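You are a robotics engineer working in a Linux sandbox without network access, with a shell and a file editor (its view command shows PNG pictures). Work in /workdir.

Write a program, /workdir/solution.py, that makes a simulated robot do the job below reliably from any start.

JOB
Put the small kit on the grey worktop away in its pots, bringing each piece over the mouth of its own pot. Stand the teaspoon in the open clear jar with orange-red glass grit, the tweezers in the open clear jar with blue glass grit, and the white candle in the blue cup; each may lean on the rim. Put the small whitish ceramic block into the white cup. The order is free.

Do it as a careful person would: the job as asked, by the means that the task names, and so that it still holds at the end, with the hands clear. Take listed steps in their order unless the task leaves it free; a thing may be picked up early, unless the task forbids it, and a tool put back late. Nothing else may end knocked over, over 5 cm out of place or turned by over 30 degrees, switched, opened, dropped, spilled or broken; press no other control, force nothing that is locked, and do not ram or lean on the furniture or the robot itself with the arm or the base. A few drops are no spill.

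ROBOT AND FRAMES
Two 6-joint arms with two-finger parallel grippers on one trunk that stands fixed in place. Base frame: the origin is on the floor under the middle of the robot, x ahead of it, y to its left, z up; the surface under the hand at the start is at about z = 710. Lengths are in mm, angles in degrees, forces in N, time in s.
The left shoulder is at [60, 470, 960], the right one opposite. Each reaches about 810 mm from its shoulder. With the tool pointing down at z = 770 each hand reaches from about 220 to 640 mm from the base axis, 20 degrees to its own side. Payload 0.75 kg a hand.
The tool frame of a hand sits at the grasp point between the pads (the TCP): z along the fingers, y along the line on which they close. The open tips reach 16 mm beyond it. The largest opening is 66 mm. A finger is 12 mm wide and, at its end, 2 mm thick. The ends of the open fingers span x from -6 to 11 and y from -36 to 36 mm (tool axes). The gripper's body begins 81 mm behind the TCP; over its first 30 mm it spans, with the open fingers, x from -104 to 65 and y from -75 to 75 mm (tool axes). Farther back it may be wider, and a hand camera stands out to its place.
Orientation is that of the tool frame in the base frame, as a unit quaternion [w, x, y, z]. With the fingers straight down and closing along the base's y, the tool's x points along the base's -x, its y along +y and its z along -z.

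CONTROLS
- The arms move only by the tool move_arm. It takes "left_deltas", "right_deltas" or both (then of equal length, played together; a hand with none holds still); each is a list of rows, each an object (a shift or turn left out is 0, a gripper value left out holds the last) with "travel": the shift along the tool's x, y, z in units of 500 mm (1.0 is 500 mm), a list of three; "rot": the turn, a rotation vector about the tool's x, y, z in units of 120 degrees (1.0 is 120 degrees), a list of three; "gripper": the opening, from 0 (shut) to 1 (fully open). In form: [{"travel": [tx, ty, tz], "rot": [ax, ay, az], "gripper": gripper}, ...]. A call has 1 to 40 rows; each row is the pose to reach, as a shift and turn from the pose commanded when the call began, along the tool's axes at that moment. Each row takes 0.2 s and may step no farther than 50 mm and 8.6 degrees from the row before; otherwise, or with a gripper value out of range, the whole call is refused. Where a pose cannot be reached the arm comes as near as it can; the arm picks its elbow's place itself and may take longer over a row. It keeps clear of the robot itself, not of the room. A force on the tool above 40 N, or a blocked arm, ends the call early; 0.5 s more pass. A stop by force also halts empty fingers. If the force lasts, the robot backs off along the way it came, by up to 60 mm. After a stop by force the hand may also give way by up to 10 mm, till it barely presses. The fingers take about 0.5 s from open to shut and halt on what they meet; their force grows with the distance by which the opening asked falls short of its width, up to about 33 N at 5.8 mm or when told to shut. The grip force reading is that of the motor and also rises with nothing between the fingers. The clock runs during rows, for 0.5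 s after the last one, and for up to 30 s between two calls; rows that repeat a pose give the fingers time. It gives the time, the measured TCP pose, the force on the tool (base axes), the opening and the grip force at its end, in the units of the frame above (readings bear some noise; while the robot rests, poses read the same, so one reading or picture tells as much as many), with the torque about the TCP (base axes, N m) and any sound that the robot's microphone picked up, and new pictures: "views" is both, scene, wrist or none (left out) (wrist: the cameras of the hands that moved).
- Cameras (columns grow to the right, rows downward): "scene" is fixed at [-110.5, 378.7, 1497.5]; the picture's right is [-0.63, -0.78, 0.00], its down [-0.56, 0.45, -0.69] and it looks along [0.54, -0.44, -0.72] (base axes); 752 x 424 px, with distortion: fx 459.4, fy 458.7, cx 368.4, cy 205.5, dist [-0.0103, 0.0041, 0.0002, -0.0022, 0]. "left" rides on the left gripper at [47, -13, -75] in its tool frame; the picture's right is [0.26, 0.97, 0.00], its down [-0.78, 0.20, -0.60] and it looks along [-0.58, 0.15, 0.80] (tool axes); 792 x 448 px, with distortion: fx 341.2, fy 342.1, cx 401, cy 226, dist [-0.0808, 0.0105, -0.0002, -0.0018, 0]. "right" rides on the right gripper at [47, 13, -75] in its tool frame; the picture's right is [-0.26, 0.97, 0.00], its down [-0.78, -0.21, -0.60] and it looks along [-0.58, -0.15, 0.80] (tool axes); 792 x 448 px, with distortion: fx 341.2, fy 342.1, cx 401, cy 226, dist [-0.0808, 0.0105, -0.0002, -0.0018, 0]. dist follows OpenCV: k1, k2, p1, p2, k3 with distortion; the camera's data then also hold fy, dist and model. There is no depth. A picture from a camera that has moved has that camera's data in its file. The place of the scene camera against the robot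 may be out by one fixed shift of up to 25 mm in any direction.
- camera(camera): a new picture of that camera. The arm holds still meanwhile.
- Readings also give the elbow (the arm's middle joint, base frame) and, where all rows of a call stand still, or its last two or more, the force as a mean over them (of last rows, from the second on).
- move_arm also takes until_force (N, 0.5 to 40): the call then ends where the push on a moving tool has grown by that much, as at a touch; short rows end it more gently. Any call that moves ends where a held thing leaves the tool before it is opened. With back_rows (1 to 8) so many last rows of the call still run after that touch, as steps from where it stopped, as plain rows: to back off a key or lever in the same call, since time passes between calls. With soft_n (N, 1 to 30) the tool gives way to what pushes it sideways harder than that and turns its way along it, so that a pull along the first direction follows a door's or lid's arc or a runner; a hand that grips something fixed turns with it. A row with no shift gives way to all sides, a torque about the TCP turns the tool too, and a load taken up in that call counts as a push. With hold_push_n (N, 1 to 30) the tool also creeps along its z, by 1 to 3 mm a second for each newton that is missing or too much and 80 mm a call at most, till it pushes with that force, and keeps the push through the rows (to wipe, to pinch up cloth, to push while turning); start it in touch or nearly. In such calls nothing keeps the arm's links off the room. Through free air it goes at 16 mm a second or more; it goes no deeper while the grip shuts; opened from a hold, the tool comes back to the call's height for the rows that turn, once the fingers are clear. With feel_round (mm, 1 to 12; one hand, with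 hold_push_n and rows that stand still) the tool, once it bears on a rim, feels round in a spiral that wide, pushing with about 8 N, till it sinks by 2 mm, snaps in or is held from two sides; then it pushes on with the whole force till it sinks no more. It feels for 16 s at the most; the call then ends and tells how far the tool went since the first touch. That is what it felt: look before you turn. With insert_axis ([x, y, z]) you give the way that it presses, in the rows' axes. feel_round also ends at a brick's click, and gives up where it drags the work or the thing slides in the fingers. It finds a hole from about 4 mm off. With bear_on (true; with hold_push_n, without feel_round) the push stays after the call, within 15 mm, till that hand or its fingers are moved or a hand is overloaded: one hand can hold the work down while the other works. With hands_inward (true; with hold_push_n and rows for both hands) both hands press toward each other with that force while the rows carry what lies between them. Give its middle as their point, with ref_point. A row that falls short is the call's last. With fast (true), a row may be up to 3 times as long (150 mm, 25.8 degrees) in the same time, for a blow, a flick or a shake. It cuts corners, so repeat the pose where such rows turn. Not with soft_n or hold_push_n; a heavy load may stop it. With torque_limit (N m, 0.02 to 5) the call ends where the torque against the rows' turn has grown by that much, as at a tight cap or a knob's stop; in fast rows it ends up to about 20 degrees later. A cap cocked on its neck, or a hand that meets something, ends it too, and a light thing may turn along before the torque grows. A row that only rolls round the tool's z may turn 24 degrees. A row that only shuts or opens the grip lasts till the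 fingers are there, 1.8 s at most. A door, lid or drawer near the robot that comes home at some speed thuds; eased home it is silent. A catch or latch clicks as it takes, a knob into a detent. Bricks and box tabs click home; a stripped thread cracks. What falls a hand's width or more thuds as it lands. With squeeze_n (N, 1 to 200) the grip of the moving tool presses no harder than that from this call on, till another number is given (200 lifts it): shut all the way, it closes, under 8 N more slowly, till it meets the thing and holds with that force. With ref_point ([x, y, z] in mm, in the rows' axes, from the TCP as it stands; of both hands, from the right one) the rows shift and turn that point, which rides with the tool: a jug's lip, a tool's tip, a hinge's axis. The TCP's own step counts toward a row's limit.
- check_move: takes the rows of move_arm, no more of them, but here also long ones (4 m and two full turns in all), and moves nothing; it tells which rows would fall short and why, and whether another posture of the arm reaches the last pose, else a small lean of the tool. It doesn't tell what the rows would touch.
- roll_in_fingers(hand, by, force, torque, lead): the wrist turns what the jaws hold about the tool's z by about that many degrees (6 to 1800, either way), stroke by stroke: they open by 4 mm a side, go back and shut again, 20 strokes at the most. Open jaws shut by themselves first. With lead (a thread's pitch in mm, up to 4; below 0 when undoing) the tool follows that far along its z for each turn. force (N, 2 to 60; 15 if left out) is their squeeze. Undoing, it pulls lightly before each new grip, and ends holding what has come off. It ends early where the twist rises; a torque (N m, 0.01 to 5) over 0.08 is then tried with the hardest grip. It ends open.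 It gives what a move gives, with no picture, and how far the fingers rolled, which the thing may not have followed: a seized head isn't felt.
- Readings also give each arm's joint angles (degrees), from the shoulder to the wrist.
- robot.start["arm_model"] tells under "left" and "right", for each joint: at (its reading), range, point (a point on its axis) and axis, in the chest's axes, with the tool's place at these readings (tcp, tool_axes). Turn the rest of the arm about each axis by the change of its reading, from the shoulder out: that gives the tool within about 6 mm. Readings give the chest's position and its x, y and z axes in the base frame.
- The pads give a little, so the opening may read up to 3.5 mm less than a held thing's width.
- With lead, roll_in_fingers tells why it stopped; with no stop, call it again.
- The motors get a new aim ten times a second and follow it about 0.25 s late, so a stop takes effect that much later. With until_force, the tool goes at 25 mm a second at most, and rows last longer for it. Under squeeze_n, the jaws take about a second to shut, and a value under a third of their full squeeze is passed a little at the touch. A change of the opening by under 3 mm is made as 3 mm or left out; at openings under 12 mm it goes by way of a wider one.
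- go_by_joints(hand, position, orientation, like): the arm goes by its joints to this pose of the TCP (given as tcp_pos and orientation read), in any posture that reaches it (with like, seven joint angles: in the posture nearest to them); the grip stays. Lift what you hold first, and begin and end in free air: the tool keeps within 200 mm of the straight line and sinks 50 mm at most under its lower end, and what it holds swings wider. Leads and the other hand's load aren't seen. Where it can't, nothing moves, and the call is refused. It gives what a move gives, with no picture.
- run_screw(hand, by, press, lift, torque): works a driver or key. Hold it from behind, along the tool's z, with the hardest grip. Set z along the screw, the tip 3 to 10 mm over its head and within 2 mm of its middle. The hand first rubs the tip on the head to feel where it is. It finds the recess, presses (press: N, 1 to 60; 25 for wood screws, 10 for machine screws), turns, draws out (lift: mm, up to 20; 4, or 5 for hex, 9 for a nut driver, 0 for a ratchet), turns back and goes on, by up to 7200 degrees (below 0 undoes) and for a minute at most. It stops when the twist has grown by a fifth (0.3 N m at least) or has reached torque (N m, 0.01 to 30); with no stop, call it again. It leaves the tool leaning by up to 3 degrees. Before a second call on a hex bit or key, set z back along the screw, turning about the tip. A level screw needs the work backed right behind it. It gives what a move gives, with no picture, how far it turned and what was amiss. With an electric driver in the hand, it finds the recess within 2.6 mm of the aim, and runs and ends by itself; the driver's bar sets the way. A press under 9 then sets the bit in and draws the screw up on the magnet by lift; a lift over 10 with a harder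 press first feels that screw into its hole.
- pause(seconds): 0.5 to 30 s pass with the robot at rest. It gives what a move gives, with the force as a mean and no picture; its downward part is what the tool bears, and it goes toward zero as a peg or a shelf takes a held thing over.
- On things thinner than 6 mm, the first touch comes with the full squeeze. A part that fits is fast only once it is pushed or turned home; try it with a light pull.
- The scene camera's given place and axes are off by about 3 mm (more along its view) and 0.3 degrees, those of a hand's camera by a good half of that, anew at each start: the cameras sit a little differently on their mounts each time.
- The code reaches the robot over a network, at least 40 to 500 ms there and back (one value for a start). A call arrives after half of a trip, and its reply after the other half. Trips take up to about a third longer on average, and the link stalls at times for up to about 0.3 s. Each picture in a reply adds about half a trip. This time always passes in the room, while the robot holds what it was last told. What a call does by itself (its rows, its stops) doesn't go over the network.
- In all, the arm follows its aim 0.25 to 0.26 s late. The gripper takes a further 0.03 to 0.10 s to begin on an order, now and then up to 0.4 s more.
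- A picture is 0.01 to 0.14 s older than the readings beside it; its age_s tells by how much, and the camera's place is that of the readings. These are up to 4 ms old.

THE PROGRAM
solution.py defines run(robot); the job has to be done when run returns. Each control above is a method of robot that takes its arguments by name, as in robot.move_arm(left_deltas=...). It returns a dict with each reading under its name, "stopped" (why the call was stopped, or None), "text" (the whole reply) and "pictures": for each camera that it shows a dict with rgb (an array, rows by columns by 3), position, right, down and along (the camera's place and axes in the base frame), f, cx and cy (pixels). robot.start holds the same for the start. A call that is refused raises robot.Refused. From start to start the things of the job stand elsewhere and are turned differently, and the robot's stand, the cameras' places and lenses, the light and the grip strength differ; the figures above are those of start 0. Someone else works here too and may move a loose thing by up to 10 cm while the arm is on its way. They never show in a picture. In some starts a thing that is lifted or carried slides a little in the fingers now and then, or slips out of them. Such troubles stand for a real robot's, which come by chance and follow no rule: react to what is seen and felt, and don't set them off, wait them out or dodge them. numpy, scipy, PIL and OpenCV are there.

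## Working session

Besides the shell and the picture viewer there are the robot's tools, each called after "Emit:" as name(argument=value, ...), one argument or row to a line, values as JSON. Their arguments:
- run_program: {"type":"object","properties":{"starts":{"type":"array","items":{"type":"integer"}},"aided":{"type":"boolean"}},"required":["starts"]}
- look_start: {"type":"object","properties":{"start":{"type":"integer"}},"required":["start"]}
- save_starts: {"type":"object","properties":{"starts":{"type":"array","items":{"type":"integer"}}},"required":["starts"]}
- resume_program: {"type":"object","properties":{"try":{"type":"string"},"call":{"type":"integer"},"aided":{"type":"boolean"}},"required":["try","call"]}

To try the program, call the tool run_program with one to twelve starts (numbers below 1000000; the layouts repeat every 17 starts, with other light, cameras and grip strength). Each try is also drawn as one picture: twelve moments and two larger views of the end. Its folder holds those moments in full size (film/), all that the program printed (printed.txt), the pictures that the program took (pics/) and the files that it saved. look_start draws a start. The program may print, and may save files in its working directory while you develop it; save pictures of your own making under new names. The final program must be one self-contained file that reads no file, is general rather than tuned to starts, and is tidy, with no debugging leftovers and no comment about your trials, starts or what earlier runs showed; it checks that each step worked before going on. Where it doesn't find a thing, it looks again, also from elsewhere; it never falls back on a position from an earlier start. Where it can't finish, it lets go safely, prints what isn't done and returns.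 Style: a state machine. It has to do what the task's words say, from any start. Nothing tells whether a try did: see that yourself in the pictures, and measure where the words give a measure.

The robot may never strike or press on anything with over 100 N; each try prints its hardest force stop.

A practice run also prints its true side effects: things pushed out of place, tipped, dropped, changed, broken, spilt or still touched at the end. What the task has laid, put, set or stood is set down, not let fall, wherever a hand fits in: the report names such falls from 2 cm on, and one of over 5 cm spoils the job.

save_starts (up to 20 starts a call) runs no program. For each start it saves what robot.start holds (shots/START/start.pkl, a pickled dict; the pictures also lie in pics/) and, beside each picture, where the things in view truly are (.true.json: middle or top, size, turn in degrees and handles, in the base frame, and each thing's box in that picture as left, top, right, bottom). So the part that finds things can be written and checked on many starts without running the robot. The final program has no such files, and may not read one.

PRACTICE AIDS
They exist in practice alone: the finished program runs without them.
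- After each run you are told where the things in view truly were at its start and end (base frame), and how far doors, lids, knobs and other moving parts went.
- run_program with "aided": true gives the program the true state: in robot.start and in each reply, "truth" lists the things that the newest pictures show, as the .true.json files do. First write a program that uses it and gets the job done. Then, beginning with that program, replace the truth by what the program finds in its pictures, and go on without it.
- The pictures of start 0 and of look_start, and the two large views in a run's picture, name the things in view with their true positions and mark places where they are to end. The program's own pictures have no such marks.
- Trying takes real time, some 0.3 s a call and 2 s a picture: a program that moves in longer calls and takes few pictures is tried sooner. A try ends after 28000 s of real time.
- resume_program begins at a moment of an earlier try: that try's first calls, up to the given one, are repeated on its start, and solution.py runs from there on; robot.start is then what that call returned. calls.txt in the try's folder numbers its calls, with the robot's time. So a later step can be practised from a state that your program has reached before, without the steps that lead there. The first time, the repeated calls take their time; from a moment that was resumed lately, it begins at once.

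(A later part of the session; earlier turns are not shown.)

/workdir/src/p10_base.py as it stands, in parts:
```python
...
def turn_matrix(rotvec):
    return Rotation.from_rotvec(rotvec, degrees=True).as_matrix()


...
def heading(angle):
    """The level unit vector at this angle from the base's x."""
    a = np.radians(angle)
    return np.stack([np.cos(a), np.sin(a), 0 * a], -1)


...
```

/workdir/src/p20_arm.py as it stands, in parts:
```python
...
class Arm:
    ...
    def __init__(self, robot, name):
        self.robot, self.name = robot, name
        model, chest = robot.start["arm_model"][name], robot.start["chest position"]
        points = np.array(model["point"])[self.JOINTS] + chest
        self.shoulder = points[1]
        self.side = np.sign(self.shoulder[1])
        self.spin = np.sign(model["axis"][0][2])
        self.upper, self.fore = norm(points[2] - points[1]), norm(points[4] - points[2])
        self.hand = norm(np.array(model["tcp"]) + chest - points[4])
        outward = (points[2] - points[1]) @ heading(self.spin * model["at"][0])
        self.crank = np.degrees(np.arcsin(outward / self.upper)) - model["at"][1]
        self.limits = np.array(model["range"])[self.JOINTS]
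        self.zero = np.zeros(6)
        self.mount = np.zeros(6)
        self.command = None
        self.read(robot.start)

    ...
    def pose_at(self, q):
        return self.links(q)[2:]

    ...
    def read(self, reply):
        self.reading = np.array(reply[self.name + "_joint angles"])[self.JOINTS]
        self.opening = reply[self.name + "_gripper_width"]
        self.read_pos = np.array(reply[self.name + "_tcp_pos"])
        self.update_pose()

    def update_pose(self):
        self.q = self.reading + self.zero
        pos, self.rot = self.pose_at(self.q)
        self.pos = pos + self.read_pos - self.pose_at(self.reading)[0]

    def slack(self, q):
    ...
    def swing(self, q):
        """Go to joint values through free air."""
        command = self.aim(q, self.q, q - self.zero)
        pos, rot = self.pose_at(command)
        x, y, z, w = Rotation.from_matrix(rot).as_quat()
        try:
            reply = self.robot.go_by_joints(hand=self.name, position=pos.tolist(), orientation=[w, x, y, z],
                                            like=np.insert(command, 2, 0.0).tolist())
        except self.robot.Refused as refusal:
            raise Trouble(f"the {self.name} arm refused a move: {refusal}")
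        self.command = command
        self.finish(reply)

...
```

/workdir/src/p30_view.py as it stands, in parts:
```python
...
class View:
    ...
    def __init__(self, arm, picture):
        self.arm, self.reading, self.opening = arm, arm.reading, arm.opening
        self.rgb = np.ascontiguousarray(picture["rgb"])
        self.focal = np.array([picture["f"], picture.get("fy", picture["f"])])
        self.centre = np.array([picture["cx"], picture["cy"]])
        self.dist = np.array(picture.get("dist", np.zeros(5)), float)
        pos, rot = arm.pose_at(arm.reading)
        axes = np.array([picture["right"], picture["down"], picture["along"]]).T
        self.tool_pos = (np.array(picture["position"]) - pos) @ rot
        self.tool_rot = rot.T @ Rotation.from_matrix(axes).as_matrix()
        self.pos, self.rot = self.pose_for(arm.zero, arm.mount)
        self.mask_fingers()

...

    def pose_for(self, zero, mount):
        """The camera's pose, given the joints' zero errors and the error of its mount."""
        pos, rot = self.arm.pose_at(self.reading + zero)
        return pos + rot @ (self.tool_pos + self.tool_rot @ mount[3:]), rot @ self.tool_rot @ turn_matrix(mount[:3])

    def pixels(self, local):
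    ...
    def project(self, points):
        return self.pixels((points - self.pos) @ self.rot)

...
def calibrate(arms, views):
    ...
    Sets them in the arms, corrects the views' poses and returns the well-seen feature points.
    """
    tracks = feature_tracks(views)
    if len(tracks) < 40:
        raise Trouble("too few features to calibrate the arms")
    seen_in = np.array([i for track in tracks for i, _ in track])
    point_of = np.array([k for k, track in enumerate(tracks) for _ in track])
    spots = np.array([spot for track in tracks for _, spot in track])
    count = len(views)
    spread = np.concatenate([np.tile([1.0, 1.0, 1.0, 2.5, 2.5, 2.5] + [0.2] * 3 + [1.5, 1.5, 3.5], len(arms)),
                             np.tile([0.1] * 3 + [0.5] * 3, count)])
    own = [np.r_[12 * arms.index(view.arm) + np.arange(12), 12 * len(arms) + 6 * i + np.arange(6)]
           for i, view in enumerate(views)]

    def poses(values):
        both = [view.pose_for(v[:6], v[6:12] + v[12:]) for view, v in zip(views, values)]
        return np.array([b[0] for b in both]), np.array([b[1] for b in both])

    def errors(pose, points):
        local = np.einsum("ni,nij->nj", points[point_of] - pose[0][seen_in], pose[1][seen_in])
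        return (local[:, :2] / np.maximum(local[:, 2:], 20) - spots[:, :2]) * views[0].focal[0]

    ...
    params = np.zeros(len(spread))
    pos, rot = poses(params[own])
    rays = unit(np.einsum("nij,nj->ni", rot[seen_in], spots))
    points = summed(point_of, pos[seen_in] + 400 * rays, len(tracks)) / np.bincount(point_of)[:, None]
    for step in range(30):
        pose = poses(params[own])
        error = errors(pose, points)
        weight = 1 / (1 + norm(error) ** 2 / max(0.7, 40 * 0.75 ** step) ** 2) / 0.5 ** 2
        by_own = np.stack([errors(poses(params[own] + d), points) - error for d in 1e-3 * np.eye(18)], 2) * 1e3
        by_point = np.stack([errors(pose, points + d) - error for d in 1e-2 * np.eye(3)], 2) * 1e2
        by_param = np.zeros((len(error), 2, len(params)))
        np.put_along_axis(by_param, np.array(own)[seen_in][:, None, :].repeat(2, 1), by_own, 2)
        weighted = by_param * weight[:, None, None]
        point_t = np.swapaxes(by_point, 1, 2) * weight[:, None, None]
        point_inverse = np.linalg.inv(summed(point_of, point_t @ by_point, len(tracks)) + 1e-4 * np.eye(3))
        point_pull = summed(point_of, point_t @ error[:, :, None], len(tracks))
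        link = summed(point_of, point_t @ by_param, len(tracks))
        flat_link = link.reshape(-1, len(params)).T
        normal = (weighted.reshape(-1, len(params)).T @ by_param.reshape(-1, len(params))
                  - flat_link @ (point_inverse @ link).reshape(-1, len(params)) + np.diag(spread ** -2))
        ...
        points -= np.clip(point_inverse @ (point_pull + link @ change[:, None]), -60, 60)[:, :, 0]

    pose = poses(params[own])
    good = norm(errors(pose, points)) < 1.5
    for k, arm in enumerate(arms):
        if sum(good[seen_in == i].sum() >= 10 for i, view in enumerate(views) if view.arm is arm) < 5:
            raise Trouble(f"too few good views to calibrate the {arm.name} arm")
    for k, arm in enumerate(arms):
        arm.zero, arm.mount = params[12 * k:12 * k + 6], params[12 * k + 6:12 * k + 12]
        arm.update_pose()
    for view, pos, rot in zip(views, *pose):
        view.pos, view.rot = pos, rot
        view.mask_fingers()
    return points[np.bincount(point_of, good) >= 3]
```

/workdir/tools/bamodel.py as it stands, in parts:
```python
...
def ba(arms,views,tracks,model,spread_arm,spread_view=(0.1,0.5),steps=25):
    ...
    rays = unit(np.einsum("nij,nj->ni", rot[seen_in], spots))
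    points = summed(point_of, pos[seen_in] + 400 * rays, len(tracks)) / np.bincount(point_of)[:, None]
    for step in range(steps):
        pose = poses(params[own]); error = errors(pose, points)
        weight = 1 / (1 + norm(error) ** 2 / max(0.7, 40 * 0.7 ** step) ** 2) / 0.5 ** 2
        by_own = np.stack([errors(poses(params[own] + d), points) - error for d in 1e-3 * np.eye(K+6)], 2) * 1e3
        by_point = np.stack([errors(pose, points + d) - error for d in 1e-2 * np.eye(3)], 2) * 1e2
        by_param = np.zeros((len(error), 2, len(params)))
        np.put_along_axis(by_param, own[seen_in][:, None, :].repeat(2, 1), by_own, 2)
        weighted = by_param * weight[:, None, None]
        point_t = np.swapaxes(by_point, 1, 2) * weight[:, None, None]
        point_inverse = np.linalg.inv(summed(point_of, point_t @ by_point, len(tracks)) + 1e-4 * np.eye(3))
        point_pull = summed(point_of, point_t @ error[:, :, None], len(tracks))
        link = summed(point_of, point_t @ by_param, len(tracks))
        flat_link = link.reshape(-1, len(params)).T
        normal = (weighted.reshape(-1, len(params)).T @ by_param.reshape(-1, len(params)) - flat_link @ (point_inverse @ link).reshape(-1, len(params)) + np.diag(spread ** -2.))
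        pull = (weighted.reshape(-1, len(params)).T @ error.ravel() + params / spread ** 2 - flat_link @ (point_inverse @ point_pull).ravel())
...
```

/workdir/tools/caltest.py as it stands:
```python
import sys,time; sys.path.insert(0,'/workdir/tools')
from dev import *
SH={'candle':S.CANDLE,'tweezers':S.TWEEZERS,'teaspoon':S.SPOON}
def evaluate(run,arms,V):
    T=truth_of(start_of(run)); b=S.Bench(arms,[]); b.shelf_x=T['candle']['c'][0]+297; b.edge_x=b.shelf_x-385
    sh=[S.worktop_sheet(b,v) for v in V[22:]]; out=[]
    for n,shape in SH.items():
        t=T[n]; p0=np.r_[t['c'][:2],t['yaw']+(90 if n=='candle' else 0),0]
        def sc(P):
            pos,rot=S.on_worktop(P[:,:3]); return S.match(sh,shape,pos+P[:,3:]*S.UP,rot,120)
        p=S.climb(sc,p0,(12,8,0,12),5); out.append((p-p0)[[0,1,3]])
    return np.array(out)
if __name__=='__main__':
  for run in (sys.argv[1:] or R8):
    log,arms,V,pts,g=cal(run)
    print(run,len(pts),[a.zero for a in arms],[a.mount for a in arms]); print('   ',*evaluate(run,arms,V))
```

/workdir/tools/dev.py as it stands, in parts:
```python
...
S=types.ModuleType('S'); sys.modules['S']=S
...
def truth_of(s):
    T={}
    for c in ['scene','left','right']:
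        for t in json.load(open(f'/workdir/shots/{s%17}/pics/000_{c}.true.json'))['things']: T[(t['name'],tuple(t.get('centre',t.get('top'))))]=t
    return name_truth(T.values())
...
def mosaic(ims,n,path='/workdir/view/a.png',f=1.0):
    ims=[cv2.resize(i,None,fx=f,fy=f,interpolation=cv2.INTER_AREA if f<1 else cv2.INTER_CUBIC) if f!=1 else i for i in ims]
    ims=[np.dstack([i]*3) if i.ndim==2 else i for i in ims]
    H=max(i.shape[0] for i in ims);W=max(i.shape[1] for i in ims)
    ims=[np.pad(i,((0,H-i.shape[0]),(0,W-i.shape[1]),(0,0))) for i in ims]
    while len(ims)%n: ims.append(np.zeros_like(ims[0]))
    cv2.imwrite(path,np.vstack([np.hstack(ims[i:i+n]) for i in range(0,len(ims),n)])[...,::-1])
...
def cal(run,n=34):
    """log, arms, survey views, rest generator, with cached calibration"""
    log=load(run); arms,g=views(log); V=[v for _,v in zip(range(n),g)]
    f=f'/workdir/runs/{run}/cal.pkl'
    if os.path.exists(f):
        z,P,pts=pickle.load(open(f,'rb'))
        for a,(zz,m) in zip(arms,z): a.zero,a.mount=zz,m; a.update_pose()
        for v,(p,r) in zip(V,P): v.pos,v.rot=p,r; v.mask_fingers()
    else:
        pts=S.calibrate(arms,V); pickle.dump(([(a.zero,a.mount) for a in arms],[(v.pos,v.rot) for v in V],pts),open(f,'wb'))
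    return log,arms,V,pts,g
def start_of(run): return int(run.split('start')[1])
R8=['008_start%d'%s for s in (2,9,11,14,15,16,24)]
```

```bash
cd /workdir && python3 - <<'E'
import re
p='src/p20_arm.py'; s=open(p).read()
s=s.replace("""        self.zero = np.zeros(6)
        self.mount = np.zeros(6)
""","""        self.zero, self.mount, self.shift = np.zeros(6), np.zeros(6), np.zeros(3)
""")
s=s.replace("""        self.pos = pos + self.read_pos - self.pose_at(self.reading)[0]
""","""        self.pos = pos + self.read_pos + self.shift - self.pose_at(self.reading)[0]

    def set_errors(self, errors):
        \"\"\"Adopt the joints' zero errors, the camera mount's error and the shoulder's.\"\"\"
        self.shoulder = self.shoulder + errors[12:] - self.shift
        self.zero, self.mount, self.shift = errors[:6], errors[6:12], errors[12:]
        self.update_pose()
""")
s=s.replace("position=pos.tolist(), orientation=[w, x, y, z],\n                                            like=","position=(pos - self.shift).tolist(),\n                                            orientation=[w, x, y, z], like=")
open(p,'w').write(s)
p='src/p30_view.py'; s=open(p).read()
s=s.replace("""self.tool_pos = (np.array(picture["position"]) - pos) @ rot""","""self.tool_pos = (np.array(picture["position"]) + arm.shift - pos) @ rot""")
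s=s.replace("self.pos, self.rot = self.pose_for(arm.zero, arm.mount)","self.pos, self.rot = self.pose_for(arm.zero, arm.mount, arm.shift)")
s=s.replace('''    def pose_for(self, zero, mount):
        """The camera's pose, given the joints' zero errors and the error of its mount."""
        pos, rot = self.arm.pose_at(self.reading + zero)
        return pos + rot @ (self.tool_pos + self.tool_rot @ mount[3:]), rot @ self.tool_rot @ turn_matrix(mount[:3])
''','''    def pose_for(self, zero, mount, shift):
        """The camera's pose, given the errors of the joints' zeros, its mount and the shoulder."""
        pos, rot = self.arm.pose_at(self.reading + zero)
        return (pos + shift - self.arm.shift + rot @ (self.tool_pos + self.tool_rot @ mount[3:]),
                rot @ self.tool_rot @ turn_matrix(mount[:3]))
''')
s=s.replace('''    spread = np.concatenate([np.tile([1.0, 1.0, 1.0, 2.5, 2.5, 2.5] + [0.2] * 3 + [1.5, 1.5, 3.5], len(arms)),
                             np.tile([0.1] * 3 + [0.5] * 3, count)])
    own = [np.r_[12 * arms.index(view.arm) + np.arange(12), 12 * len(arms) + 6 * i + np.arange(6)]
           for i, view in enumerate(views)]
''','''    of_arm = [0.6, 0.6, 0.6, 2.5, 2.5, 2.5] + [0.2, 0.2, 0.2, 1.5, 1.5, 4.0] + [6.0, 6.0, 2.0]
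    of_view = [0.1, 0.1, 0.1, 0.5, 0.5, 0.5]
    spread = np.array(of_arm * len(arms) + of_view * len(views))
    own = np.array([np.r_[15 * arms.index(view.arm) + np.arange(15), 15 * len(arms) + 6 * i + np.arange(6)]
                    for i, view in enumerate(views)])
''').replace("    count = len(views)\n","")
s=s.replace("view.pose_for(v[:6], v[6:12] + v[12:])","view.pose_for(v[:6], v[6:12] + v[15:], v[12:15])")
s=s.replace("np.eye(18)","np.eye(21)").replace("np.array(own)[seen_in]","own[seen_in]")
s=s.replace('''        arm.zero, arm.mount = params[12 * k:12 * k + 6], params[12 * k + 6:12 * k + 12]
        arm.update_pose()
''','''        arm.set_errors(params[15 * k:15 * k + 15])
''')
open(p,'w').write(s)
p='tools/dev.py'; s=open(p).read()
s=s.replace("for a,(zz,m) in zip(arms,z): a.zero,a.mount=zz,m; a.update_pose()","for a,e in zip(arms,z): a.set_errors(e)")
s=s.replace("[(a.zero,a.mount) for a in arms]","[np.r_[a.zero,a.mount,a.shift] for a in arms]")
open(p,'w').write(s)
E
rm runs/008*/cal.pkl; time python3 tools/caltest.py
```

```text
008_start2 348 [array([-0.5, -0. ,  0.2,  2. ,  0.7, -3.7]), array([-0.6, -0.1,  0.1,  1. ,  1.6,  0.5])] [array([-0. ,  0. ,  0. ,  1. ,  0.5, -5. ]), array([ 0.1,  0.1,  0.1,  0.7,  0.1, -3.1])]
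    [-3.6 -2.2  2. ] [-4.5 -0.8  0.5] [-5.4 -1.9  0.2]
008_start9 412 [array([ 0.1,  0.5, -0.2, -0.6, -3.6, -1.6]), array([-0.1, -0. ,  0.1,  0.9, -3.4, -0.8])] [array([ 0. ,  0.1,  0.1,  0.4,  0.6, -3.9]), array([ 0. , -0. ,  0. , -2.8,  0.6, -2.1])]
    [10.9 -0.8 -0.3] [ 9.2 -0.2 -1.5] [12.  -2.  -0.1]
008_start11 387 [array([ 0.8,  0.3, -0.4, -1.4, -2.4,  0.9]), array([ 0.2, -0.2,  0.4, -1.3,  0.3,  1. ])] [array([-0.1,  0. , -0. ,  1.6, -0.9,  0.3]), array([-0.2,  0.1,  0.1,  0.5,  0.5, -1.6])]
    [ 4.7 -2.1  1.6] [ 4.5 -2.3  0.9] [ 3.7 -0.3  0.2]
008_start14 371 [array([ 0.2,  0.2, -0.2, -2.4, -0.6,  0.6]), array([ 0. ,  0.2, -0.6,  1.1, -1.1,  1.3])] [array([-0.1,  0. ,  0. , -0.7,  1.8,  4.3]), array([ 0.1,  0. ,  0. ,  0.3,  1.2, -1.4])]
    [3.  2.  0.3] [4.7 4.4 0.1] [6.7 3.6 1.5]
008_start15 354 [array([ 0.2, -0.1,  0.2, -2.4,  2. , -0.3]), array([ 0.7,  0.1, -0.1, -1.2, -1.1, -0.3])] [array([-0.2,  0.2,  0.1,  1.5,  0.9,  8.6]), array([-0.1,  0. , -0. ,  1.1, -0.7,  0.8])]
    [-2.5  3.7  0.8] [-1.7  3.6 -0.8] [-2.2  3.1  1.2]
008_start16 359 [array([-0.5, -0.1, -0. ,  2.8, -0.4, -2.4]), array([-0.9, -0.2,  0.4,  2.9,  1.6,  2.4])] [array([-0. ,  0. ,  0. ,  1.2,  0.8, -1.5]), array([-0. , -0. ,  0. , -0.2,  0.9, -1.3])]
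    [-0.9 -0.3  0.2] [-4.  -0.4 -0.4] [-2.5 -0.6 -2.1]
008_start24 280 [array([ 0.6, -0. , -0.2, -3. ,  0.6,  3.4]), array([-0.1, -0.2, -0.5,  1.4,  2.4, -1.2])] [array([-0.1, -0.1, -0.1, -0.2, -0.8,  2.5]), array([0.1, 0. , 0. , 0.2, 1.3, 1.2])]
    [-3.8  2.  -0.5] [-4.7  1.7  0.8] [-2.6  2.6  2.2]
real	1m8.899s
user	1m39.789s
sys	0m2.845s
```

```bash
cd /workdir && cat > tools/blockview.py <<'E'
import sys,time; sys.path.insert(0,'/workdir/tools')
from dev import *
ims=[]
for run in R8:
    log,arms,V,pts,g=cal(run); T=truth_of(start_of(run)); c=T['block']['c']; row=[]
    for v in V[22:]:
        u=v.project(c).astype(int)
        if 45<u[0]<745 and 45<u[1]<400 and v.free[u[1],u[0]]: row.append(v.rgb[u[1]-45:u[1]+45,u[0]-45:u[0]+45])
    row=(row+[np.zeros((90,90,3),np.uint8)]*7)[:7]; ims+=row
mosaic(ims,7,f=2)
E
python3 tools/blockview.py
```

```text
(no output)
```

View /workdir/view/a.png

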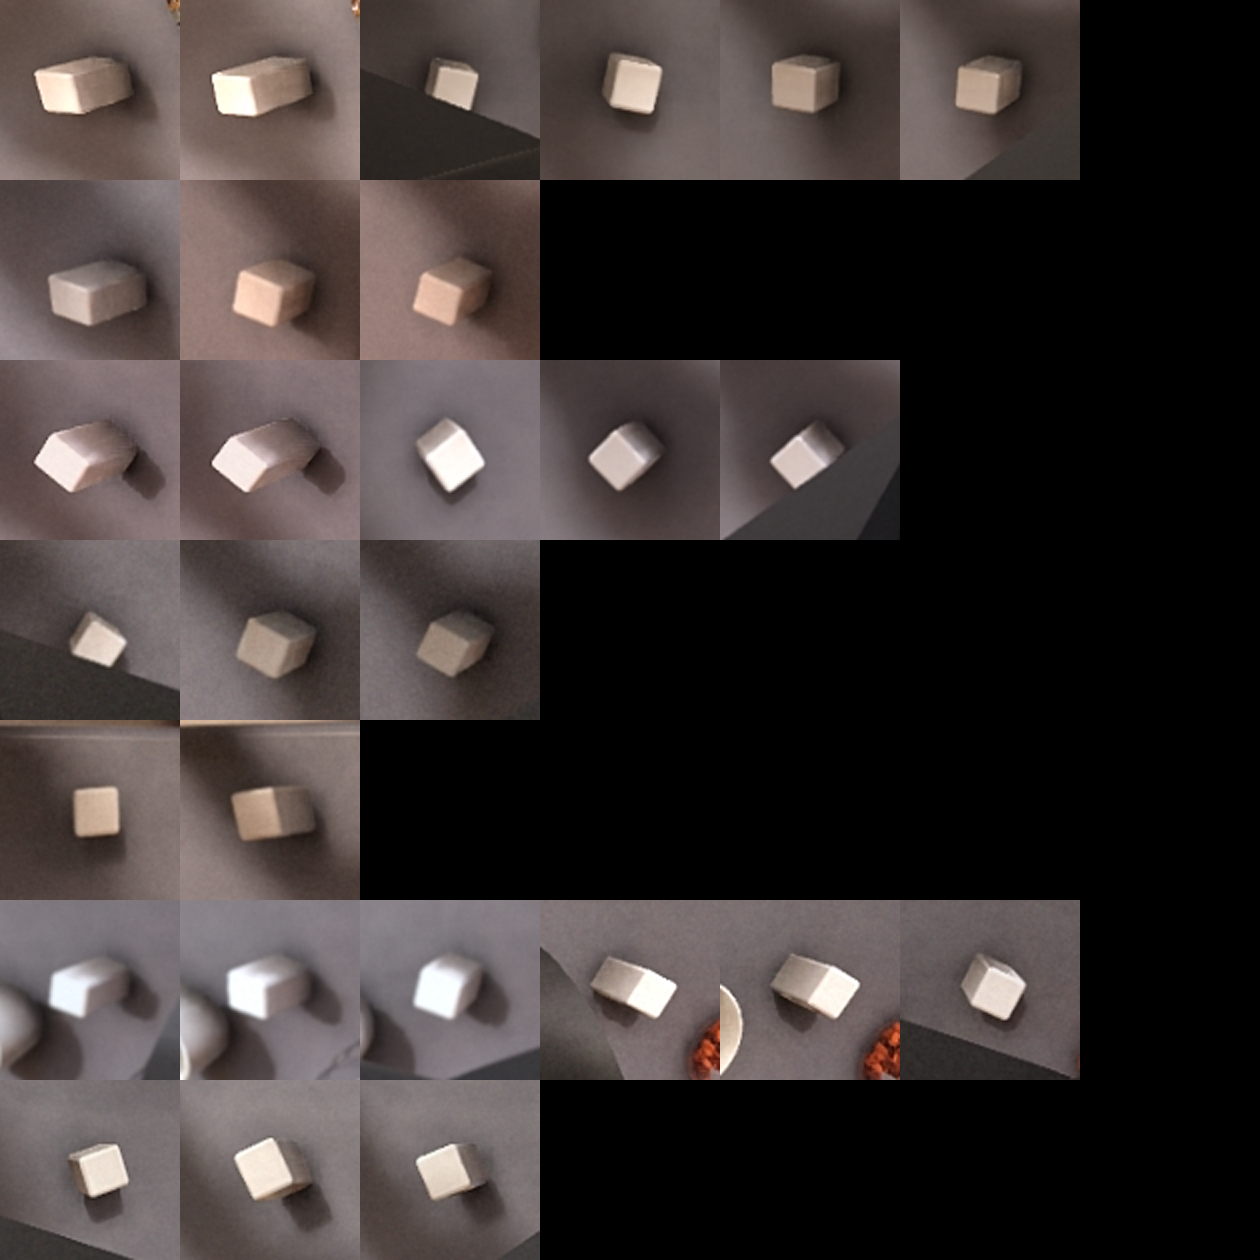

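```bash
cd /workdir && cat > tools/cropview.py <<'E'
import sys,time; sys.path.insert(0,'/workdir/tools')
from dev import *
def strip(v,c,yaw,L=110,W=25,k=2.0):
    a=S.heading(yaw); b=S.heading(yaw+90); i,j=np.indices((int(2*W*k),int(2*L*k)))
    P=c+(j/k-L)[...,None]*a+(i/k-W)[...,None]*b; u=v.project(P).astype(np.float32)
    return cv2.remap(v.rgb,u,None,cv2.INTER_CUBIC), cv2.remap(v.free,u,None,cv2.INTER_NEAREST).mean()
ims=[]
for run,n in [(r,'tweezers') for r in R8]+[(r,'candle') for r in R8[:5]]:
    log,arms,V,pts,g=cal(run); T=truth_of(start_of(run)); t=T[n]
    L=[strip(v,t['c'],t['yaw']+(90 if n=='candle' else 0)) for v in V[22:]]; L.sort(key=lambda x:-x[1]); ims+=[x[0] for x in L[:5:2]]
mosaic(ims,3)
E
python3 tools/cropview.py
```

```text
(no output)
```

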